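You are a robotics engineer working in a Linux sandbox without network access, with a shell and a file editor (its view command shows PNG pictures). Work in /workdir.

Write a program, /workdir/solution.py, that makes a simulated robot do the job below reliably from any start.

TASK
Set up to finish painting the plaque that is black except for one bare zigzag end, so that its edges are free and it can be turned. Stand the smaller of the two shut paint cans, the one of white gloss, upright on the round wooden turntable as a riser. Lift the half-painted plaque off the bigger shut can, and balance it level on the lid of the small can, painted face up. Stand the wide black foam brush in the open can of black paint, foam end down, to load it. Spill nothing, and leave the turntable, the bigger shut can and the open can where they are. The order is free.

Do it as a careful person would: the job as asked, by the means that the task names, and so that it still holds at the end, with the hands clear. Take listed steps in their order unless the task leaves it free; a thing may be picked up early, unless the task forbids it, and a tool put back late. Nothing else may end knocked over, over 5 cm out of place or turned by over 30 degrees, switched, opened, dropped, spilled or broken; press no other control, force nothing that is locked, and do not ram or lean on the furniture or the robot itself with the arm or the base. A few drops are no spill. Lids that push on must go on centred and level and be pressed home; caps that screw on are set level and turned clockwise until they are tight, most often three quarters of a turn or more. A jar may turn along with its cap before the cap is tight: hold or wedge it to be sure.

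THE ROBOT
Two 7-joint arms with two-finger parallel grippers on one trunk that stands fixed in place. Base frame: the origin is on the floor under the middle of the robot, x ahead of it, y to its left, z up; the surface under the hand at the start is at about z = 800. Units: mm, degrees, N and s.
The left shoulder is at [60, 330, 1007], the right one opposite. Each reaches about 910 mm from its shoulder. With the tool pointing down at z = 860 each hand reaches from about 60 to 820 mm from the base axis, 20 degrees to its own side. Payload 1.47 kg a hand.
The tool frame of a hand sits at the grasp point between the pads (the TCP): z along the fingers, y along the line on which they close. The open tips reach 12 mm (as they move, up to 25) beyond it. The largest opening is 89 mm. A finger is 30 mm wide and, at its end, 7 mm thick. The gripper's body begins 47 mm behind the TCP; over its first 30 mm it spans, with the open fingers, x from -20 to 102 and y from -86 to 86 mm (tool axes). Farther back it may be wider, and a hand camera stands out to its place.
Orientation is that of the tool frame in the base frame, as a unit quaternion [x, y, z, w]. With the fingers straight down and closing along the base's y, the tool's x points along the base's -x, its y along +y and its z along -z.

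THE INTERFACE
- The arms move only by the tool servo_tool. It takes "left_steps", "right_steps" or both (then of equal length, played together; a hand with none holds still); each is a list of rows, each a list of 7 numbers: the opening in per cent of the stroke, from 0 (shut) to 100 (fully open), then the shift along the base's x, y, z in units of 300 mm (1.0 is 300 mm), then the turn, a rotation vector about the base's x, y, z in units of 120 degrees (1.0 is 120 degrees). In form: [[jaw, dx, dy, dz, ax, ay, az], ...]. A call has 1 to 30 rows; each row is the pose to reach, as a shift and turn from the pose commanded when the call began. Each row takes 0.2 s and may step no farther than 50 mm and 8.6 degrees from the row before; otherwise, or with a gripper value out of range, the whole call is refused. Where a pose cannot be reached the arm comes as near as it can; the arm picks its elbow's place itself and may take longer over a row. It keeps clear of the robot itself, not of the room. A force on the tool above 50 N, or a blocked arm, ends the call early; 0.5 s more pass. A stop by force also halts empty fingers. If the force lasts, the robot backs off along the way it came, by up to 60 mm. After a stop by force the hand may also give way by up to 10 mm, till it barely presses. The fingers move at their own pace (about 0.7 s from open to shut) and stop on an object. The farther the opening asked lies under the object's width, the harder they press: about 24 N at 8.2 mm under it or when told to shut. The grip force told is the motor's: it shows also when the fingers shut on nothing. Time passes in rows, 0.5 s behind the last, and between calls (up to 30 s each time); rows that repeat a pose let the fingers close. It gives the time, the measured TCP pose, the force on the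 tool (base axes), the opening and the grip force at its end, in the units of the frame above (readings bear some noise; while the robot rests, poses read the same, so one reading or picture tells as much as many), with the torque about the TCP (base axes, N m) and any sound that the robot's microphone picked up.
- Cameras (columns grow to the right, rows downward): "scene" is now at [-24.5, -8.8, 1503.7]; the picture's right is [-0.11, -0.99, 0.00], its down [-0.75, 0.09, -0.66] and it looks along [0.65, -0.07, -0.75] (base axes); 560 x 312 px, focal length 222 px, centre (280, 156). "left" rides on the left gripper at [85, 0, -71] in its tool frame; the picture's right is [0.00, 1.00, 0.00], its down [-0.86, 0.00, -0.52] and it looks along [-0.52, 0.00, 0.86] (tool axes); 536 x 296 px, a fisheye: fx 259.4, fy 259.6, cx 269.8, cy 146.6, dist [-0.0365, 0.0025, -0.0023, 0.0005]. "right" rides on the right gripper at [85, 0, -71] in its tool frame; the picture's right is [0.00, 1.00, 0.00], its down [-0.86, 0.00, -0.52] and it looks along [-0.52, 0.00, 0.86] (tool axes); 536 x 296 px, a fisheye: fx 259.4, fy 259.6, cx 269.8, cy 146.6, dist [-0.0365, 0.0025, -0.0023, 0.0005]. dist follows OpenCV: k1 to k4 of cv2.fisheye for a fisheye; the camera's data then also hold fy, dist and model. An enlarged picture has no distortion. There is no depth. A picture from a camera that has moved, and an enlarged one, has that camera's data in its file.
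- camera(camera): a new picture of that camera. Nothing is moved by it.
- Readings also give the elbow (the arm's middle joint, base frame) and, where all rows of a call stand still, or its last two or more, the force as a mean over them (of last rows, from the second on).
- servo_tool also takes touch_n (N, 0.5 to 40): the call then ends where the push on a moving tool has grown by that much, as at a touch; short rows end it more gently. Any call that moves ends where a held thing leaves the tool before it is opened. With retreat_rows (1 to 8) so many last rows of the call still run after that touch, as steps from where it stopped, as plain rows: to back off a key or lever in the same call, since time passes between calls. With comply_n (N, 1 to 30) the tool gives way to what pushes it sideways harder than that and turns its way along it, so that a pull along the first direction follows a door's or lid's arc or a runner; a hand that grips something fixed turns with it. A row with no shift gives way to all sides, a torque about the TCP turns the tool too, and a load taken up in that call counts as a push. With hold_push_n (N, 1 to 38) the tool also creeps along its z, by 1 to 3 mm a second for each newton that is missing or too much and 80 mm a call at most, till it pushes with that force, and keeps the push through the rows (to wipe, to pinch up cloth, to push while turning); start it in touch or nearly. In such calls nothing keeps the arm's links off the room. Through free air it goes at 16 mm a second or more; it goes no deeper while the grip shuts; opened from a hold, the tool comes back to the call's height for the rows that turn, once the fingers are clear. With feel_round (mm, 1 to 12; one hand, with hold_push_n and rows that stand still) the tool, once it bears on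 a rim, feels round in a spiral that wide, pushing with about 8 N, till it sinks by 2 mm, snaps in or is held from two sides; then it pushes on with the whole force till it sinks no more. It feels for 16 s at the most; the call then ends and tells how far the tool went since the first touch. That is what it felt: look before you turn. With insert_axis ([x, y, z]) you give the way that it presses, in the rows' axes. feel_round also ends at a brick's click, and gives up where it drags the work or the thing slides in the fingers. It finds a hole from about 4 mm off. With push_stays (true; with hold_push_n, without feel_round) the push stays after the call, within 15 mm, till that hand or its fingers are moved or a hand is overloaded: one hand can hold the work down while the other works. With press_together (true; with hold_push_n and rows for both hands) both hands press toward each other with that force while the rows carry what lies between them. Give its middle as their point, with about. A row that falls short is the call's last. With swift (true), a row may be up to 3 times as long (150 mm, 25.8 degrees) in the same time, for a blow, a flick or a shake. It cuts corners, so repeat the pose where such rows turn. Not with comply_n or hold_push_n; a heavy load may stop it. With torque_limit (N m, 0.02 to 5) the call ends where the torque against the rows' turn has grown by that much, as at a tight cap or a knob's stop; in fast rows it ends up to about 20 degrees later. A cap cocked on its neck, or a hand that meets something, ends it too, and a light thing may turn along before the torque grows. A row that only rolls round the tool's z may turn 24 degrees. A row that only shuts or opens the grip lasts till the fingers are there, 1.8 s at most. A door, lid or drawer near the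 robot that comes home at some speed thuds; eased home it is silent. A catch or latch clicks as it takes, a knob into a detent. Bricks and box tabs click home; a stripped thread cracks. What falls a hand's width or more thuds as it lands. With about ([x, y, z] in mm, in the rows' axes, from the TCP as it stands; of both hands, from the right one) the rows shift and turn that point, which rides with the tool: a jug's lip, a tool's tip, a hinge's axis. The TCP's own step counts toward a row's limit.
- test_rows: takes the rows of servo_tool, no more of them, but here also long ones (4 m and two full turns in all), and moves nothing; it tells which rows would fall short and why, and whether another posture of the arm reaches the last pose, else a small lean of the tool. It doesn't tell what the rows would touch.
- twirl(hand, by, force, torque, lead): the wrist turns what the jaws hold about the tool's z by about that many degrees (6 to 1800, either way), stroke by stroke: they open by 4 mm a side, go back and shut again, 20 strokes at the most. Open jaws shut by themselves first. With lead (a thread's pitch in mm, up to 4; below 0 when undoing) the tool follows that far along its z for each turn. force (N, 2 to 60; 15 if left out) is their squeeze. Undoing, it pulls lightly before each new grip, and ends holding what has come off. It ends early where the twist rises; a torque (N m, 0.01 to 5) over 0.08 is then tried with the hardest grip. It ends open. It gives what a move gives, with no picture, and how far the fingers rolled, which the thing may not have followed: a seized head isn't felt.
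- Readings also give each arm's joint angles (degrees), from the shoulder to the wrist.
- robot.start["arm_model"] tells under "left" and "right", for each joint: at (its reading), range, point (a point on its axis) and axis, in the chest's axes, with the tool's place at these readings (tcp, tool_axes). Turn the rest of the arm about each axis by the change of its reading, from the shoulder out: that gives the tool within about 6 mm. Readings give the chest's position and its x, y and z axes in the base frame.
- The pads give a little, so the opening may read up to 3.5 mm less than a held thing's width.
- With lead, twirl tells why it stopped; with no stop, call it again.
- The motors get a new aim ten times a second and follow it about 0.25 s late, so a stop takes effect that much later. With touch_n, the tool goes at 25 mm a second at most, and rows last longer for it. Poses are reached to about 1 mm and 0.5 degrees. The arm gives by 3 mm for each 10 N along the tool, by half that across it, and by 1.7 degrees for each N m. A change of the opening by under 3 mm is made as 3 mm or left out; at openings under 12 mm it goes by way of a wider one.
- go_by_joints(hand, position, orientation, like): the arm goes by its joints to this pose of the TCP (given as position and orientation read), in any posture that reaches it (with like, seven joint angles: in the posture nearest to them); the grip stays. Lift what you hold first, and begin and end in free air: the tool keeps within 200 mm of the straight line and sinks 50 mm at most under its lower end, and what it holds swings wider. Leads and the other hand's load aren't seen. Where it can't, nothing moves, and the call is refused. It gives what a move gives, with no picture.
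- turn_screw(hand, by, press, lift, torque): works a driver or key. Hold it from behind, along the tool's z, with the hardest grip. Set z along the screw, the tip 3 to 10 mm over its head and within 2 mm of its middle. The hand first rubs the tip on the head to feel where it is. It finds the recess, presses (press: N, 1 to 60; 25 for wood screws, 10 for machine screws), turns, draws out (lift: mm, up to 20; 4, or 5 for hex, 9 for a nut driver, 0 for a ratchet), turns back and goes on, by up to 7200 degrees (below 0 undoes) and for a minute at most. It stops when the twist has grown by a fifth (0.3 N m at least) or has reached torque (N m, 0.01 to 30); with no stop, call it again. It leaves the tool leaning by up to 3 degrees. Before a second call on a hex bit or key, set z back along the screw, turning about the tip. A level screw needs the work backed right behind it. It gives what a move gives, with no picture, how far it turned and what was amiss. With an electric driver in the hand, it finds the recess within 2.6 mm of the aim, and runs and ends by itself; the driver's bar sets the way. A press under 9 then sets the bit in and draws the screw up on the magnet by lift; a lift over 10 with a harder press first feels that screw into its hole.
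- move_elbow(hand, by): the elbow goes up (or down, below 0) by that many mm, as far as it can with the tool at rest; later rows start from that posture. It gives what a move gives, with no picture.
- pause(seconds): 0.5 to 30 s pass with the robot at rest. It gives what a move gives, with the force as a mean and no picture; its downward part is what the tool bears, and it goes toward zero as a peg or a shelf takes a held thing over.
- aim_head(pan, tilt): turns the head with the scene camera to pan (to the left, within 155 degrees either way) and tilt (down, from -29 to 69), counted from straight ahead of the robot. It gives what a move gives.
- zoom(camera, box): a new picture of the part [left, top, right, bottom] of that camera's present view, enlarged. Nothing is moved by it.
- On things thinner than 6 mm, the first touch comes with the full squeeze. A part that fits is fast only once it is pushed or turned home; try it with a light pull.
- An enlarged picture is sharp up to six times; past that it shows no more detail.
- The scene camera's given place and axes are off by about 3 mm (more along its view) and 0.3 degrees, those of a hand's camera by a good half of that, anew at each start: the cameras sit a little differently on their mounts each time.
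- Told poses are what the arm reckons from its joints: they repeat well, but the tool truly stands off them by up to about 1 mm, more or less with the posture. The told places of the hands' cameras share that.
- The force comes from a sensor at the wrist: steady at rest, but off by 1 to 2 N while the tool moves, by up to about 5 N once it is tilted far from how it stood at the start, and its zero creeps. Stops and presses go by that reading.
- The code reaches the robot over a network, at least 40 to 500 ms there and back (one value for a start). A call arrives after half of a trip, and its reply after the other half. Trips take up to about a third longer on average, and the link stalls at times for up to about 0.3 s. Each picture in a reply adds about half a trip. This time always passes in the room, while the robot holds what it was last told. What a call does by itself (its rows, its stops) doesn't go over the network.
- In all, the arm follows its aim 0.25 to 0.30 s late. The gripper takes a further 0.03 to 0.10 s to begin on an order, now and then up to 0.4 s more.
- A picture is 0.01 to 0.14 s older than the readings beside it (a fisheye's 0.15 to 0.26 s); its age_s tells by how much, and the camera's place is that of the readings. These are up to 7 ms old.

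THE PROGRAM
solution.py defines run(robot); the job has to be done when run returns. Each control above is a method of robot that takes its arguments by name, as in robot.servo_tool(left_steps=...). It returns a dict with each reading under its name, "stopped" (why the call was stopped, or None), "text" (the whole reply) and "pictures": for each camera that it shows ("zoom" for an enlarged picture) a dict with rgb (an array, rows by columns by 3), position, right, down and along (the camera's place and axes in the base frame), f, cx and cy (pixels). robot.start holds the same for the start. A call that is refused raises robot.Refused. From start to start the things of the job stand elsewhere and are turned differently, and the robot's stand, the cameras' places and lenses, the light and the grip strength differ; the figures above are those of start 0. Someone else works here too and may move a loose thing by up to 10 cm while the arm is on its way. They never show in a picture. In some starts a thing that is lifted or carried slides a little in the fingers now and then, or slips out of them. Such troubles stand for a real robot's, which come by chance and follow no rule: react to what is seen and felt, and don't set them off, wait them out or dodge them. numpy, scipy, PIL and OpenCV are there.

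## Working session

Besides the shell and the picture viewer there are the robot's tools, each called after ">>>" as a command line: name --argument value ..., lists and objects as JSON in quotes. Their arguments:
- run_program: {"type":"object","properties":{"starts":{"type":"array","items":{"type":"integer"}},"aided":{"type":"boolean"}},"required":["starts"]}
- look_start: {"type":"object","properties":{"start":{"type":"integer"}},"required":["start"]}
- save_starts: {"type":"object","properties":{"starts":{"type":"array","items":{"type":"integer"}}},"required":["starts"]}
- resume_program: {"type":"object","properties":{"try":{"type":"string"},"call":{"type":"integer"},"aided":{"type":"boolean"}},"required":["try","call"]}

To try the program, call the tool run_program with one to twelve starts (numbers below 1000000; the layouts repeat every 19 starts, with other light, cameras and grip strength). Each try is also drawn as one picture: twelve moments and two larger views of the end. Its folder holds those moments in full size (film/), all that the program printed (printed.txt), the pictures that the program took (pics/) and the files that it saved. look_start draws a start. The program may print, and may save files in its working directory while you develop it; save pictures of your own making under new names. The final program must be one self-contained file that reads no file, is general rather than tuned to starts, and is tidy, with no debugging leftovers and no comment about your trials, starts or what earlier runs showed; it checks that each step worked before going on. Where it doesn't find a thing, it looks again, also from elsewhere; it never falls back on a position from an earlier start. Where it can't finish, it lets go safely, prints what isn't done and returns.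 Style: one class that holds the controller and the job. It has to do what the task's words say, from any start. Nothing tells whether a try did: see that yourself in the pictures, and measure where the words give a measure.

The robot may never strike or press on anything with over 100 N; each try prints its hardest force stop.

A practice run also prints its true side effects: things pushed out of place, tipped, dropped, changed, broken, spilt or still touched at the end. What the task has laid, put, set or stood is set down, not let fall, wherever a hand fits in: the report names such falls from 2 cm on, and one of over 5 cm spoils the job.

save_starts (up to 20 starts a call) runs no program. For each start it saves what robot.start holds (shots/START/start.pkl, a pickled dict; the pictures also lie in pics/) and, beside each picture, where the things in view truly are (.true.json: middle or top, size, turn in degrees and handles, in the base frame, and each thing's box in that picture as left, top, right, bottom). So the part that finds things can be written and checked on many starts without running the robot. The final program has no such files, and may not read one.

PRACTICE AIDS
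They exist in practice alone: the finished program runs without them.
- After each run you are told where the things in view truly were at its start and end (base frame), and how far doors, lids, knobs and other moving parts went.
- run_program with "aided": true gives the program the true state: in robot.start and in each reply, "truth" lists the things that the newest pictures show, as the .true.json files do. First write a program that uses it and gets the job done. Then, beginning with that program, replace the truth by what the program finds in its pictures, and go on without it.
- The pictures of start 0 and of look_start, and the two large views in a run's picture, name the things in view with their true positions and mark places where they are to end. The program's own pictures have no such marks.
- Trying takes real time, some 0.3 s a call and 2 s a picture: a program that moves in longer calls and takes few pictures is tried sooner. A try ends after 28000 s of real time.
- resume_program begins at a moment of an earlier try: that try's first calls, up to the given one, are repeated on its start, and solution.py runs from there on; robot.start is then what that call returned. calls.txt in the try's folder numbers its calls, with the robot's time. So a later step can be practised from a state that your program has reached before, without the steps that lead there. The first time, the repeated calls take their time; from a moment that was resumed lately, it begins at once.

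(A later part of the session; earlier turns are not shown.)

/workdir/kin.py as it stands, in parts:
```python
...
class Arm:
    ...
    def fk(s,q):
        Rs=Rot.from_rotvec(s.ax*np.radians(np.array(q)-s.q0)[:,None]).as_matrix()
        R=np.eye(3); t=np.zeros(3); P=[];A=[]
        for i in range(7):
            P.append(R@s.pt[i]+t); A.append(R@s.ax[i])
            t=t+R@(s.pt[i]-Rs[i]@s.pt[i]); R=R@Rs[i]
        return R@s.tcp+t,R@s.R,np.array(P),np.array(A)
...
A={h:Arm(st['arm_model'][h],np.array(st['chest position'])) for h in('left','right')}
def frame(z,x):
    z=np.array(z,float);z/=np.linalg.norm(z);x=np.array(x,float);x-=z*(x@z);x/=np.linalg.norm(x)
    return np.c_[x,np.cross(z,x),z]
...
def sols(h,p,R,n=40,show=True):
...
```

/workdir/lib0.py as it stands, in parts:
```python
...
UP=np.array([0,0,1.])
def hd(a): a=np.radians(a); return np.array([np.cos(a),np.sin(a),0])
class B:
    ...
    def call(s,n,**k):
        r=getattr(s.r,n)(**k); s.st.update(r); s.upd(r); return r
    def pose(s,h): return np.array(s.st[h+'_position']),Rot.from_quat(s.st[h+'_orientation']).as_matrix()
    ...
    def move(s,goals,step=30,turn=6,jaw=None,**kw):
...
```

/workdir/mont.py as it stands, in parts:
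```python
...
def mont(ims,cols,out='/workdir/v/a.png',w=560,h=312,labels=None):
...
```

View /workdir/v/a.png

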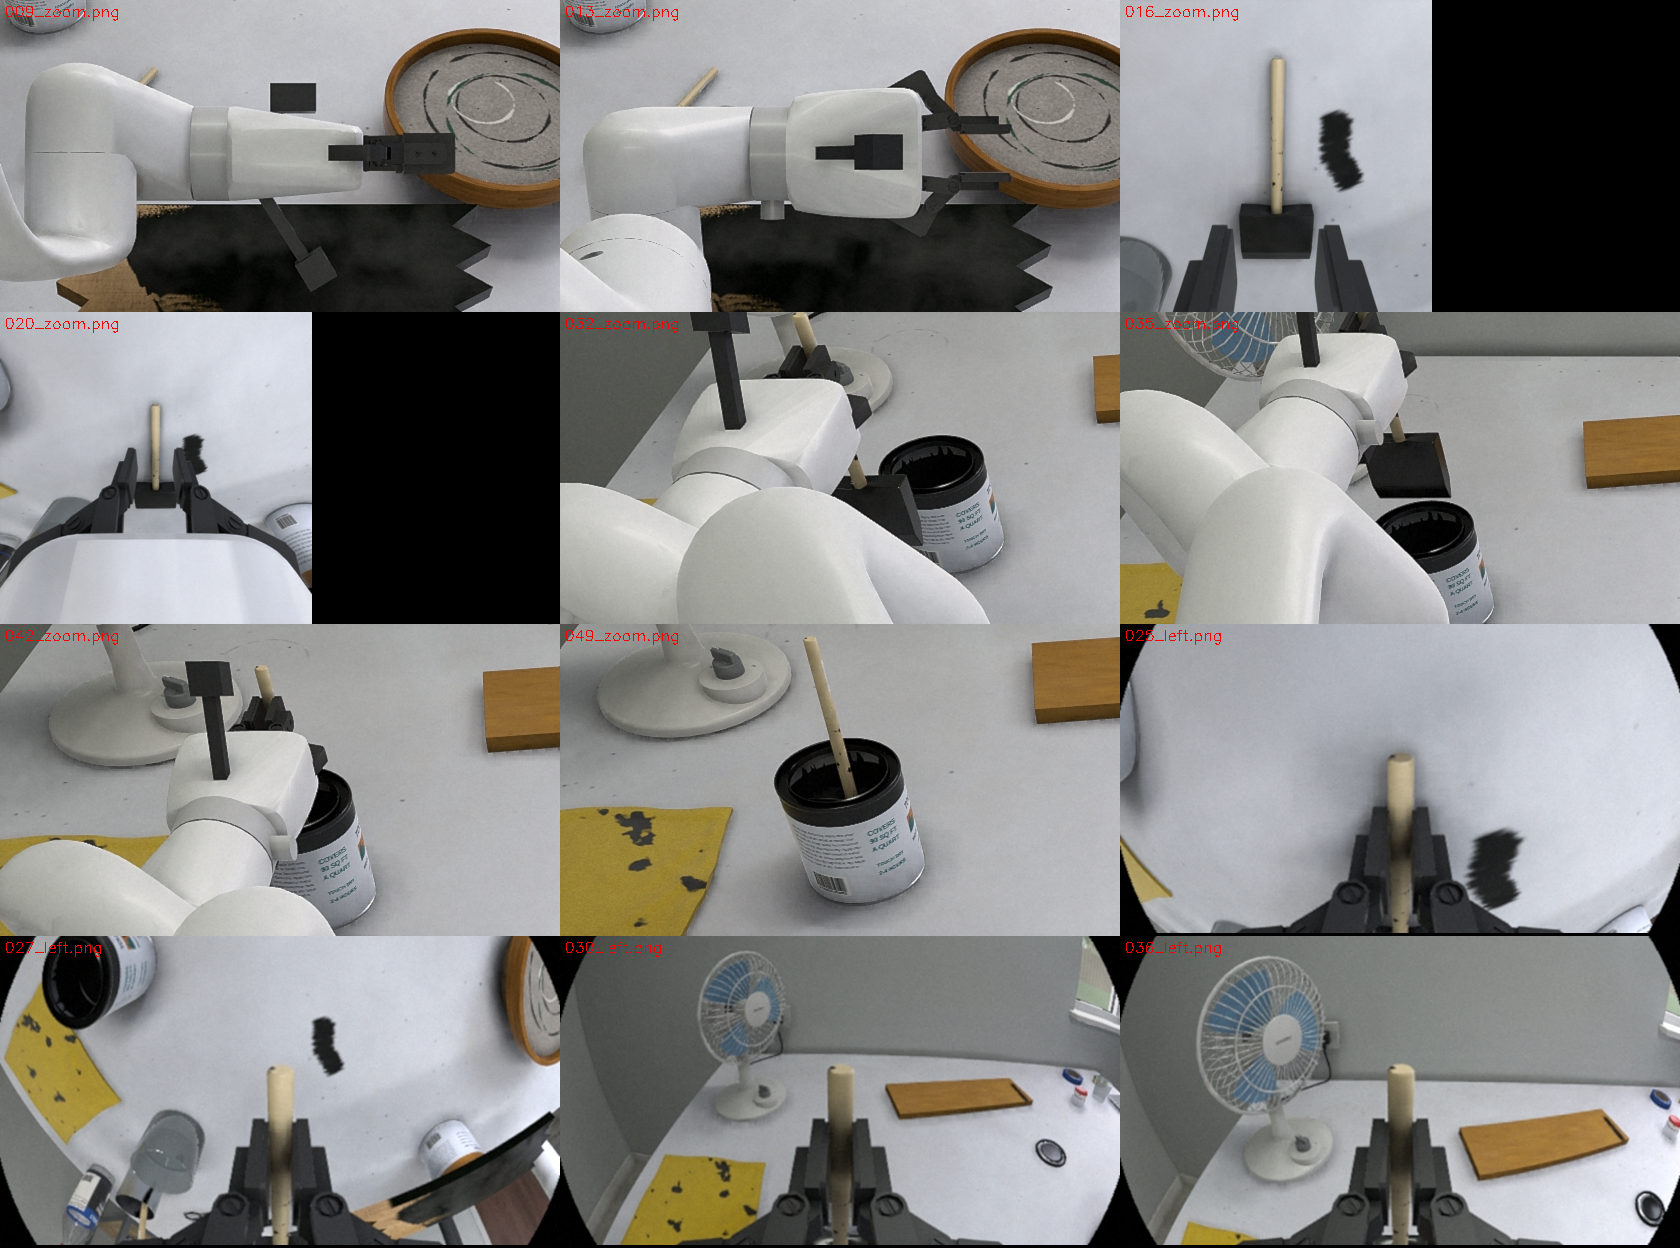

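```bash
cd /workdir; cat > t1.py <<'E'
from kin import *
from lib0 import hd,UP
import json
np.set_printoptions(precision=0)
print(A['left'].fk([35, 85, -76, 88, 7, -52, 71])[2])
print(A['left'].fk([-1,7,-1,140,0,-58,0])[2])
def bp(j,u,v,z):
    d=np.array(j['along'])+np.array(j['right'])*(u-j['cx'])/j['f']+np.array(j['down'])*(v-j['cy'])/j['f']
    return np.array(j['position'])+d*(z-j['position'][2])/d[2]
j=json.load(open('runs/004_start3/pics/016_zoom.json')); k=536/312
h=hd(154); n=hd(244); c=np.array([628,225,808])
for nm,u,v,z in [('end',158,59,808),('neck',157,212,814),('hl',120,206,812),('hr',193,204,812),('tl',122,258,812),('tr',192,258,812)]:
    P=bp(j,u*k,v*k,z)-c; print(nm,round(P@h),round(P@n))
for can in ([665,271],[844,356],[917,225],[777,38],[726,395]):
  for t in (0,20):
    for az in (0,-30,-45,-60):
        z=hd(az)*np.cos(np.radians(t))-UP*np.sin(np.radians(t))
        R=frame(z,UP); p=np.array([*can,985.])-20*z
        o=sols('left',p,R,n=24,show=False)
        o=[x for x in o if x[1][3][2]>1080]
        o.sort(key=lambda x:-(x[1][5][2]+0.2*x[1][3][2]))
        print(can,t,az,*( (o[0][0],'elb',o[0][1][3],'wr',o[0][1][5]) if o else ('none',)))
E
python3 t1.py
cat > solution.py <<'E'
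import sys; sys.path.insert(0,'/workdir')
from lib0 import *
def run(robot):
    b=B(robot); b.jaw['left']=0
    p,R=b.pose('left')
    print(b.call('test_rows',left_steps=[[0,0,0,-.1,0,0,0],[0,0,0,-.2,0,0,0]])['text'])
    r=b.move({'left':(p-[0,0,60],R)},step=3,touch_n=2); print(r['text'])
E
grep -n . runs/004_start3/calls.txt | sed -n 26,33p
```

```text
[[  60.  330. 1007.]
 [  60.  330. 1007.]
 [ 299.  163. 1033.]
 [ 329.  204. 1020.]
 [ 597.  418.  946.]
 [ 597.  418.  946.]
 [ 695.  349.  972.]]
[[  60.  330. 1007.]
 [  60.  330. 1007.]
 [  96.  331. 1298.]
 [ 148.  332. 1291.]
 [ 399.  342. 1046.]
 [ 399.  342. 1046.]
 [ 495.  345. 1124.]]
end -92 1
neck 56 0
hl 50 -38
hr 47 37
tl 121 -40
tr 121 40
[665, 271] 0 0 [  77.   15.  -68.  138. -169.   52. -173.] elb [ 129.  250. 1285.] wr [ 398.  262. 1060.]
[665, 271] 0 -30 [ -49.   13.   43.  134.  134.   57. -162.] elb [ 154.  385. 1284.] wr [ 422.  384. 1057.]
[665, 271] 0 -45 [ -50.   20.   38.  126.  110.   62. -150.] elb [ 174.  415. 1268.] wr [ 450.  433. 1051.]
[665, 271] 0 -60 [ -30.   25.   13.  114.   95.   78. -140.] elb [ 215.  406. 1250.] wr [ 489.  478. 1043.]
[665, 271] 20 0 [  89.   23.  -83.  125.  173.   17. -150.] elb [ 114.  212. 1275.] wr [ 437.  233. 1138.]
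[665, 271] 20 -30 [ -47.    5.   46.  128.  119.   31. -138.] elb [ 130.  349. 1296.] wr [ 439.  343. 1129.]
[665, 271] 20 -45 [ -49.   11.   42.  123.   95.   44. -129.] elb [ 149.  377. 1287.] wr [ 457.  395. 1121.]
[665, 271] 20 -60 [ -29.   17.   15.  113.   80.   62. -125.] elb [ 184.  382. 1273.] wr [ 493.  444. 1117.]
[844, 356] 0 0 [-37.  67.  57.  96.  -5. -53. -47.] elb [ 311.  464. 1094.] wr [577. 300. 933.]
[844, 356] 0 -30 [ -38.   46.   36.   88.  112.   40. -149.] elb [ 268.  453. 1182.] wr [ 593.  455. 1050.]
[844, 356] 0 -45 [ -39.   54.   36.   76.   85.   51. -130.] elb [ 283.  471. 1146.] wr [ 614.  503. 1033.]
[844, 356] 0 -60 [ -16.   65.  -11.   50.  103.   86. -114.] elb [ 333.  419. 1085.] wr [ 651.  552. 1016.]
[844, 356] 20 0 [  13.   36.  -16.   81.  152.    7. -143.] elb [ 272.  296. 1213.] wr [ 614.  310. 1133.]
[844, 356] 20 -30 [ -37.   43.   42.   85.   75.   19. -113.] elb [ 263.  439. 1196.] wr [ 601.  416. 1104.]
[844, 356] 20 -45 [   4.   47.  -32.   73.  102.   68. -108.] elb [ 307.  339. 1173.] wr [ 622.  477. 1099.]
[844, 356] 20 -60 [  -8.   62.  -28.   46.   96.   84. -102.] elb [ 334.  394. 1104.] wr [ 657.  531. 1091.]
[917, 225] 0 0 [  16.   51.  -12.   68. -162.   28.  173.] elb [ 313.  270. 1152.] wr [ 650.  234. 1060.]
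[917, 225] 0 -30 [ -16.   57.   31.   64.  118.   28. -150.] elb [ 328.  377. 1128.] wr [ 667.  325. 1051.]
[917, 225] 0 -45 [ -19.   65.   35.   54.   84.   39. -124.] elb [ 339.  392. 1090.] wr [ 684.  369. 1028.]
[917, 225] 0 -60 none
[917, 225] 20 0 [ 18.  57. -33.  57. -82. -10. 107.] elb [ 325.  273. 1131.] wr [ 674.  298. 1097.]
[917, 225] 20 -30 [ 19.  54. -29.  62. 109.  36. -98.] elb [ 319.  267. 1140.] wr [ 665.  283. 1086.]
[917, 225] 20 -45 [ 10.  62. -29.  49. 102.  55. -95.] elb [ 340.  307. 1106.] wr [ 688.  347. 1082.]
[917, 225] 20 -60 none
[777, 38] 0 0 [  64.   45.  -45.   93. -131.   33.  169.] elb [ 195.  138. 1190.] wr [ 510.   53. 1060.]
[777, 38] 0 -30 [  12.   32.    9.   99.  164.   41. -173.] elb [ 255.  281. 1227.] wr [ 541.  163. 1060.]
[777, 38] 0 -45 [ -18.   43.   42.   93.  130.   35. -166.] elb [ 289.  366. 1194.] wr [ 576.  214. 1059.]
[777, 38] 0 -60 [ -19.   49.   42.   87.   99.   41. -142.] elb [ 304.  379. 1171.] wr [ 604.  246. 1045.]
[777, 38] 20 0 [  67.   62.  -73.   71. -129.  -16. -173.] elb [ 210.  106. 1133.] wr [ 552.   29. 1147.]
[777, 38] 20 -30 [ -2.  38.  30.  80. 168.   3. 173.] elb [ 277.  310. 1210.] wr [ 587.  158. 1147.]
[777, 38] 20 -45 [-23.  64.  76.  70. 126. -17. 173.] elb [ 327.  388. 1126.] wr [ 625.  204. 1147.]
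[777, 38] 20 -60 [  30.   38.  -25.   85.  103.   54. -112.] elb [ 261.  240. 1207.] wr [ 596.  211. 1103.]
[726, 395] 0 0 [  25.   18.  -34.  126.  171.   53. -164.] elb [ 191.  301. 1273.] wr [ 459.  375. 1058.]
[726, 395] 0 -30 [ -52.   27.   35.  115.  115.   55. -152.] elb [ 190.  447. 1248.] wr [ 477.  497. 1052.]
[726, 395] 0 -45 [ -36.   32.   11.  104.  100.   73. -138.] elb [ 227.  436. 1230.] wr [ 501.  548. 1041.]
[726, 395] 0 -60 [ -19.   43.  -15.   87.   98.   96. -129.] elb [ 281.  418. 1186.] wr [ 541.  596. 1032.]
[726, 395] 20 0 [ -24.   14.   19.  112.  166.   15. -172.] elb [ 176.  363. 1279.] wr [ 501.  385. 1147.]
[726, 395] 20 -30 [ -29.   17.   14.  112.   99.   41. -126.] elb [ 185.  385. 1272.] wr [ 492.  460. 1119.]
[726, 395] 20 -45 [ -36.   25.   16.  102.   81.   55. -121.] elb [ 206.  416. 1252.] wr [ 512.  517. 1113.]
[726, 395] 20 -60 [  -1.   40.  -36.   86.   92.   91. -120.] elb [ 279.  365. 1205.] wr [ 550.  568. 1112.]
26:26 37.7 s zoom
27:27 39.8 s servo_tool
28:28 39.9 s camera
29:29 40.0 s zoom
30:30 40.1 s camera
31:31 42.8 s servo_tool
32:32 47.4 s servo_tool
33:33 48.4 s pause
```

>>> resume_program --try "004_start3" --call 31 --aided true

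```text
start 3: the program ran to its end; ended at 47 s after 2 calls; force stops 0; side effects: foam brush is still touched; rinse jar is still touched; picture: runs/005_start3/film.png
truly, at the start (base frame, mm): white enamel can middle [345.0, -597.0, 836.0], turned 24.0 degrees; turntable top [584.0, -239.0, 857.0], turned -90.0 degrees; half-painted plaque middle [330.0, 20.0, 921.0], turned -90.0 degrees; white enamel can lid middle [345.0, -597.0, 872.0], turned 24.0 degrees; wide foam brush middle [628.0, 225.0, 808.0], turned 154.0 degrees; black enamel can middle [844.0, 356.0, 854.0], turned 35.0 degrees; varnish can middle [330.0, 20.0, 854.0], turned -90.0 degrees; wide foam brush head middle [553.0, 261.0, 811.0]; turntable tray middle [584.0, -239.0, 851.0], turned to -0.0 degrees (shut 0.0, open 360.0); middle table drawer middle [411.0, -100.0, 701.0], slid to 0.0 (shut 0.0, open 320.0)
truly, at the end (base frame, mm): white enamel can middle [345.0, -597.0, 836.0], turned 24.0 degrees; turntable top [584.0, -239.0, 857.0], turned -90.0 degrees; half-painted plaque middle [330.0, 20.0, 921.0], turned -90.0 degrees; white enamel can lid middle [345.0, -597.0, 872.0], turned 24.0 degrees; wide foam brush middle [866.0, 355.0, 928.0], turned 169.0 degrees; black enamel can middle [844.0, 356.0, 854.0], turned 35.0 degrees; wide foam brush head middle [860.0, 356.0, 845.0]; rinsing tub middle [577.0, 444.0, 849.0], turned -90.0 degrees; dust rag middle [802.0, 634.0, 803.0], its own corners [[659.0, 760.0, 803.0], [673.0, 500.0, 804.0], [936.0, 512.0, 803.0], [921.0, 771.0, 804.0]], 100% lying open; narrow foam brush middle [525.0, 529.0, 919.0], turned 90.0 degrees; desk fan vanes middle [1153.0, 587.0, 1065.0], turned to 0.0 degrees (shut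 0.0, open 180.0); bare plaque middle [535.0, -720.0, 809.0], turned -88.0 degrees; brush pot middle [525.0, 565.0, 852.0], turned -90.0 degrees; desk fan middle [1172.0, 624.0, 999.0], turned -27.0 degrees; sanding block middle [300.0, -900.0, 815.0], turned -90.0 degrees
truly, parts that move: turntable tray turns from 0 (shut) to 360 (open) degrees: -0 at the start, -0 to -0 on the way, -0 at the end; middle table drawer slides from 0 (shut) to 320 (open) mm: 0 at the start, 0 to 0 on the way, 0 at the end; left table drawer slides from 0 (shut) to 320 (open) mm: 0 at the start, 0 to 0 on the way, 0 at the end; desk fan vanes turns from 0 (shut) to 180 (open) degrees: 0 at the start, 0 to 0 on the way, 0 at the end; desk fan speed dial turns from 0 (shut) to 120 (open) degrees: 0 at the start, 0 to 0 on the way, 0 at the end
every row is in reach
move 47.4 left [844.7, 353.9, 981.5] [1.   0.03 0.03] F [-0.8, -0.4, 0.3] T [0.01, 0.06, 0.09] w 10.8 24.0 q [35, 85, -77, 88, 7, -52, 71] None
t: 47.4
left_position: [844.7, 353.9, 981.5]
left_orientation: [0.696, 0.005, 0.718, -0.015]
left_force: [-0.8, -0.4, 0.3]
left_wrist_torque: [0.01, 0.06, 0.09]
left_width: 10.8
left_grasp_force: 24.0
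left_joint angles: [34.9, 85.2, -76.7, 87.8, 7.4, -51.9, 71.1]
left_elbow: [329.9, 204.0, 1019.1]
right_position: [299.0, -561.3, 1099.8]
right_orientation: [0.708, -0.706, -0.001, -0.001]
right_force: [-0.3, 0.2, -0.1]
right_wrist_torque: [-0.02, -0.04, 0.0]
right_width: 88.8
right_grasp_force: 0.0
right_joint angles: [-57.2, -28.2, 9.9, 121.3, 4.6, 86.7, 41.1]
right_elbow: [17.1, -246.9, 1290.0]
left joints allow a turn about the tool's z of: [300.0, -300.0]
the left wrist leant on something, up to 39 N
chest position: [-1.0, -0.7, 1007.0]
chest axes: [[1.0, 0.0, 0.001], [0.0, 1.0, 0.0007], [-0.001, -0.0007, 1.0]]
head pan, tilt: [0.0, 49.9]
hardest press of base, trunk or arm so far: 39 N
```

```bash
cd /workdir; mkdir -p data; cat > core0.py <<'E'
import numpy as np, cv2
from scipy.spatial.transform import Rotation
UP=np.array([0.,0.,1.]); HANDS=('left','right'); SIDE={'left':1,'right':-1}
PARK=np.array([-55.,-15,0,105,0,90,35])
TRANSIT_Z=1060.
def heading(a): a=np.radians(a); return np.array([np.cos(a),np.sin(a),0.])
def unit(v): return np.asarray(v,float)/np.linalg.norm(v)
def frame(z,x):
    z=unit(z); x=unit(x-z*(np.asarray(x)@z)); return np.column_stack([x,np.cross(z,x),z])
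def turn(v): return Rotation.from_rotvec(v,degrees=True).as_matrix()
def turn_between(A,B): return Rotation.from_matrix(B@A.T).as_rotvec(degrees=True)
class Core:
    def __init__(s,robot):
        s.robot=robot; s.now=dict(robot.start); s.jaw={h:89. for h in HANDS}
        s.model={}
        for h in HANDS:
            m=robot.start['arm_model'][h]; c=np.array(robot.start['chest position'])
            s.model[h]=dict(at=np.array(m['at']),range=np.array(m['range']),point=np.array(m['point'])+c,axis=np.array([unit(a) for a in m['axis']]),tcp=np.array(m['tcp'])+c,axes=Rotation.from_matrix(np.array(m['tool_axes']).T).as_matrix())
        s.mount={}
        for h in HANDS:
            p,R=s.pose(h); c=robot.start['pictures'][h]
            s.mount[h]=(R.T@(c['position']-p),R.T@np.column_stack([c['right'],c['down'],c['along']]))
    def call(s,n,**k):
        r=getattr(s.robot,n)(**k); s.now.update(r)
        if 'leant' in r['text']: print('LEANT',n,[l for l in r['text'].split('\n') if 'leant' in l])
        return r
    def pose(s,h): return np.array(s.now[h+'_position']),Rotation.from_quat(s.now[h+'_orientation']).as_matrix()
    def joints(s,h): return np.array(s.now[h+'_joint angles'])
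    def forward(s,h,q):
        m=s.model[h]; T=Rotation.from_rotvec(m['axis']*(q-m['at'])[:,None],degrees=True).as_matrix()
        R,t,P,A=np.eye(3),np.zeros(3),[],[]
        for p,a,Ri in zip(m['point'],m['axis'],T):
            P.append(R@p+t); A.append(R@a); t=t+R@(p-Ri@p); R=R@Ri
        return R@m['tcp']+t,R@m['axes'],np.array(P),np.array(A)
    def inverse(s,h,p,R,seed,pull=0.):
        q=np.array(seed,float); lo,hi=s.model[h]['range'].T
        for i in range(60):
            t,Rt,P,A=s.forward(h,q); e=np.r_[(p-t)/300,np.radians(turn_between(Rt,R))]
            settle=i>=25 or not pull
            if settle and np.linalg.norm(e)<2e-3: return q
            J=np.vstack([np.cross(A,t-P).T/300,A.T]); Ji=J.T@np.linalg.inv(J@J.T+5e-4*np.eye(6))
            d=np.degrees(Ji@e)
            if not settle: d+=pull*(np.eye(7)-Ji@J)@((seed-q)*[.3,.3,1,.3,.3,.3,0])
            q=np.clip(q+d*min(1,20/abs(d).max()),lo+3,hi-3)
    def posture(s,h,p,R,wrist=(0,80)):
        az=-SIDE[h]*np.degrees(np.arctan2(p[1]-330*SIDE[h],p[0]-60))
        Q=[s.inverse(h,np.array(p,float),R,np.array([az,10,0,110,*wrist,q7]),.5) for q7 in (-120,0,120)]
        Q=[q for q in Q if q is not None and q[5]>5]
        return min(Q,key=lambda q:abs(q[2])+abs(q[4]-wrist[0])+.3*abs(q[6])) if Q else None
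    def travel(s,h,q1):
        q0=s.joints(h); n=int(np.ceil((abs(q1-q0)*[1,1,1,1,1,1,.4]).max()/45+1e-6))
        for i in range(1,n+1):
            q=q0+(q1-q0)*i/n; p,R=s.forward(h,q)[:2]
            if i<n and p[2]<TRANSIT_Z+40:
                p[2]=TRANSIT_Z+40; q2=s.inverse(h,p,R,q); q=q if q2 is None else q2
            s.call('go_by_joints',hand=h,position=p.tolist(),orientation=Rotation.from_matrix(R).as_quat().tolist(),like=q.tolist())
            d=abs(s.joints(h)-q).max()
            if d>8: print('POSTURE',h,q.round(),s.joints(h).round())
    def move(s,goals,step=35,**kw):
        D={h:(p-s.pose(h)[0],turn_between(s.pose(h)[1],R)) for h,(p,R) in goals.items()}
        n=max(1,int(np.ceil(max(max(np.linalg.norm(d)/step,np.linalg.norm(w)/6) for d,w in D.values()))))
        k=int(np.ceil(n/30)); n=int(np.ceil(n/k))
        for _ in range(k):
            r=s.call('servo_tool',**{h+'_steps':[[min(100,s.jaw[h]/.889),*(d*i/n/k/300).tolist(),*(w*i/n/k/120).tolist()] for i in range(1,n+1)] for h,(d,w) in D.items()},**kw)
            if r['stopped']: break
        return r['stopped']
    def grip(s,jaws):
        s.jaw.update(jaws); s.call('servo_tool',**{h+'_steps':[[min(100,w/.889),0,0,0,0,0,0]]*3 for h,w in jaws.items()})
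    def keep(s,pic):
        pic=dict(pic); pic['arms']={h:(s.joints(h),*s.pose(h),s.now[h+'_width']) for h in HANDS}; pic['truth']=s.now.get('truth'); return pic
    def look_head(s,P,half=None):
        d=np.array(P)-s.robot.start['pictures']['scene']['position']
        s.call('aim_head',pan=float(np.degrees(np.arctan2(d[1],d[0]))),tilt=float(min(68,np.degrees(np.arctan2(-d[2],np.hypot(*d[:2]))))))
        if half is None: return s.keep(s.call('camera',camera='scene')['pictures']['scene'])
        c=s.robot.start['pictures']['scene']; w=min(c['f']*half/np.linalg.norm(d),c['cx']); hh=w*c['cy']/c['cx']
        return s.keep(s.call('zoom',camera='scene',box=[round(c['cx']-w),round(c['cy']-hh),round(c['cx']+w),round(c['cy']+hh)])['pictures']['zoom'])
    def look_hand(s,h,P=None,half=None):
        if P is None: return s.keep(s.call('camera',camera=h)['pictures'][h])
        p,R=s.pose(h); o,A=s.mount[h]; d=A.T@(R.T@(P-p)-o); c=s.robot.start['pictures'][h]
        r=np.hypot(d[0],d[1]); k=c['f']*np.arctan2(r,d[2])/max(r,1e-6); w=min(140,c['f']*np.arctan(half/np.linalg.norm(d)))
        H,W=c['rgb'].shape[:2]; u=np.clip(c['cx']+k*d[0],w,W-w); v=np.clip(c['cy']+k*d[1],w,H-w)
        return s.keep(s.call('zoom',camera=h,box=[round(u-w),round(v-w),round(u+w),round(v+w)])['pictures']['zoom'])
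E
cat > solution.py <<'E'
import sys,pickle,os; sys.path.insert(0,'/workdir')
from core0 import *
def run(robot):
    b=Core(robot); V={}; T={}
    def add(n,v):
        V[n]=v
        for t in v['truth']: T[t['name']]=t
    def P(n): t=T[n]; return np.array(t.get('centre',t.get('top')))
    for t in robot.start['truth']: T[t['name']]=t
    for h in HANDS: b.travel(h,PARK)
    add('S0',b.look_head([560,-50,800]))
    add('Snc',b.look_head([330,-30,860],380)); add('Snr',b.look_head([340,-450,840],420))
    add('Sfr',b.look_head([640,-100,830],480)); add('Sfl',b.look_head([720,300,850],520))
    b.travel('left',b.posture('left',[600,150,1150],frame(-UP,heading(0)))); add('L1',b.look_hand('left'))
    b.travel('left',b.posture('left',[540,250,1150],frame(-UP,heading(100)))); add('L2',b.look_hand('left'))
    pl=P('half-painted plaque')
    c=P('black enamel can'); z=unit([.35,0,-1]); R=frame(z,UP); 
    q=b.posture('left',c+[-130,0,230],R); print('can',q)
    if q is not None:
        b.travel('left',q); add('Lcan',b.look_hand('left',c+[0,0,55],90))
    c=P('wide foam brush'); h=heading(T['wide foam brush']['yaw']); g=c-35*h; R=frame(-UP,-h); g[2]=1080
    q=b.posture('left',g,R); print('brush',q)
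    if q is not None:
        b.travel('left',q); g[2]=1010; b.move({'left':(g,R)}); add('Lbrush',b.look_hand('left',c+15*h,150)); g[2]=1080; b.move({'left':(g,R)})
    b.travel('left',PARK)
    R=frame(-UP,heading(-90))
    b.travel('right',b.posture('right',[330,-480,1200],R)); add('R1',b.look_hand('right'))
    c=P('white enamel can'); g=np.array([c[0],c[1],1080.]); b.travel('right',b.posture('right',g,R)); g[2]=1000; b.move({'right':(g,R)}); add('Rcan',b.look_hand('right',c+[0,0,38],90))
    R2=frame([0,.5,-.87],heading(-90)); b.move({'right':(pl+[0,-380,70],R2)}); add('R2',b.look_hand('right',pl+[0,-170,-47],170)); print(b.joints('right'))
    pickle.dump(dict(V=V,T=T,start={k:v for k,v in robot.start.items()}),open('views.pkl','wb'))
E
```

```text
(no output)
```

>>> run_program --starts '[15]' --aided true

```text
start 15: the program ran to its end; ended at 53 s after 37 calls; force stops 0; side effects: none; picture: runs/006_start15/film.png
truly, at the start (base frame, mm): white enamel can middle [304.0, -180.0, 836.0], turned 40.0 degrees; turntable top [584.0, -289.0, 857.0], turned -90.0 degrees; half-painted plaque middle [330.0, -30.0, 921.0], turned -90.0 degrees; white enamel can lid middle [304.0, -180.0, 872.0], turned 40.0 degrees; wide foam brush middle [541.0, -32.0, 808.0], turned -118.0 degrees; black enamel can middle [845.0, 97.0, 854.0], turned -152.0 degrees; varnish can middle [330.0, -30.0, 854.0], turned -90.0 degrees; turntable tray middle [584.0, -289.0, 851.0], turned to -0.0 degrees (shut 0.0, open 360.0); wide foam brush head middle [502.0, -106.0, 811.0]; painting turntable middle [584.0, -289.0, 819.0], turned -90.0 degrees
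truly, at the end (base frame, mm): white enamel can middle [304.0, -180.0, 836.0], turned 40.0 degrees; turntable top [584.0, -289.0, 857.0], turned -90.0 degrees; half-painted plaque middle [330.0, -30.0, 921.0], turned -90.0 degrees; white enamel can lid middle [304.0, -180.0, 872.0], turned 40.0 degrees; wide foam brush middle [541.0, -32.0, 808.0], turned -118.0 degrees; black enamel can middle [845.0, 97.0, 854.0], turned -152.0 degrees; lid middle [550.0, 680.0, 1035.0], turned -50.0 degrees; turntable tray middle [584.0, -289.0, 851.0], turned to -0.0 degrees (shut 0.0, open 360.0); painting turntable middle [584.0, -289.0, 819.0], turned -90.0 degrees; spirits bottle middle [550.0, 680.0, 921.0], turned -50.0 degrees; paint can key middle [350.0, 498.0, 803.0], turned -90.0 degrees; stir stick middle [260.0, 500.0, 802.0], turned -90.0 degrees; narrow foam brush middle [525.0, 479.0, 919.0], turned 90.0 degrees; wide foam brush head middle [502.0, -106.0, 811.0]; brush pot middle [525.0, 515.0, 852.0], turned -90.0 degrees; varnish can middle [330.0, -30.0, 854.0], turned -90.0 degrees
truly, parts that move: turntable tray turns from 0 (shut) to 360 (open) degrees: -0 at the start, -0 to -0 on the way, -0 at the end; middle table drawer slides from 0 (shut) to 320 (open) mm: 0 at the start, 0 to 0 on the way, 0 at the end
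can [22.32085497 32.56019658 -0.85864939 59.02265574 -6.93980176 70.53461043
 22.95627753]
brush [3.36472851e+01 2.70562664e+01 2.59606377e-03 6.20819915e+01
 3.03106425e-03 9.08507408e+01 9.56528924e+01]
[ 22.5 -42.5 -48.1 140.2  -1.4  79.5  75.6]
```

```bash
cd /workdir; python3 -c "
import pickle,mont
D=pickle.load(open('runs/006_start15/views.pkl','rb'))
mont.mont([v['rgb'][:,:,::-1].copy() for v in D['V'].values()],3,labels=list(D['V']))"
```

```text
(no output)
```

View /workdir/v/a.png

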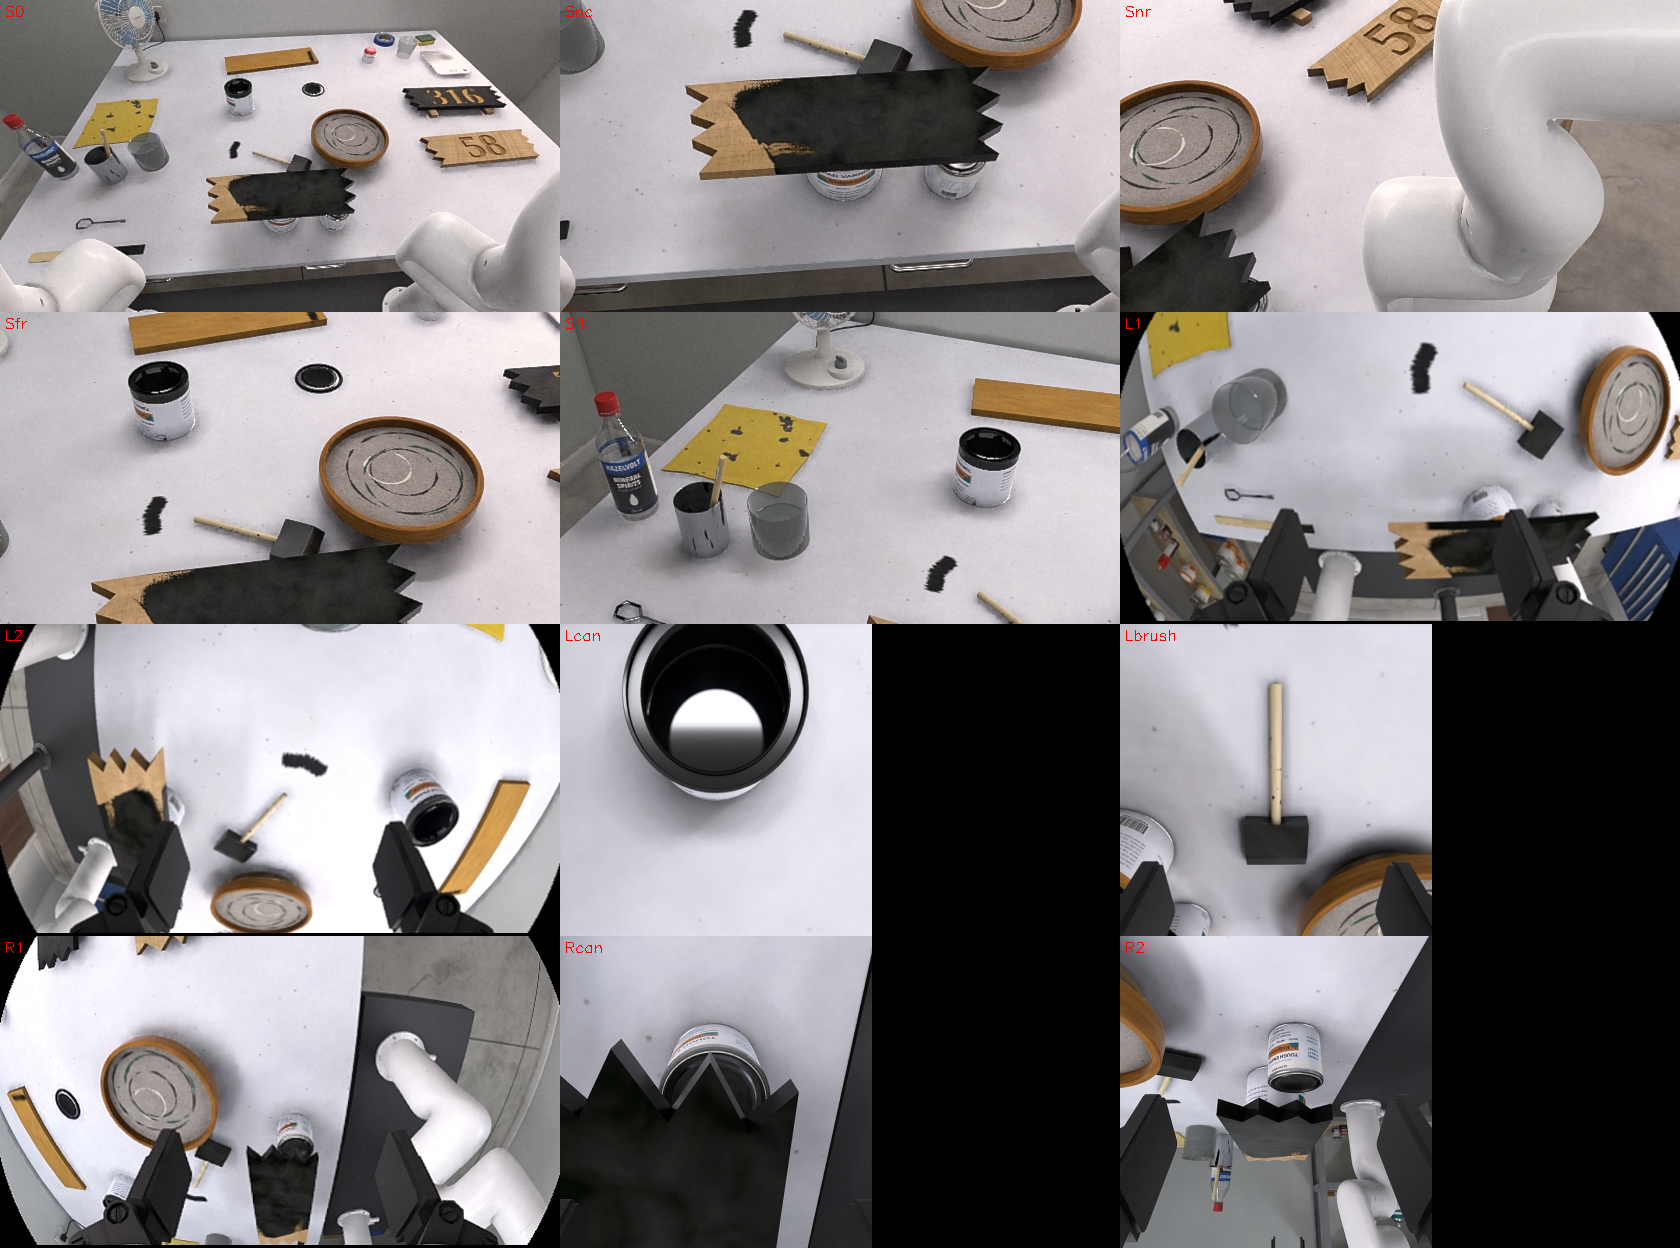

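```bash
cd /workdir; python3 - <<'E'
s=open('solution.py').read()
s=s.replace("z=unit([.35,0,-1]); R=frame(z,UP); ","z=unit([.15,0,-1]); R=frame(z,heading(180)); ")
s=s.replace("c+[-130,0,230]","c+[-70,0,230]")
s=s.replace("[330,-480,1200]","[330,-570,1200]")
s=s.replace("; add('Snr',b.look_head([340,-450,840],420))","")
s=s.replace("print('can',q)","").replace("print('brush',q)","").replace("; print(b.joints('right'))","")
s=s.replace("    b.travel('left',PARK)\n","    b.travel('left',b.posture('left',pl+[45,0,270],frame(-UP,heading(180)))); add('Lpl',b.look_hand('left'))\n    b.travel('left',PARK)\n")
open('solution.py','w').write(s)
E
```

```text
(no output)
```

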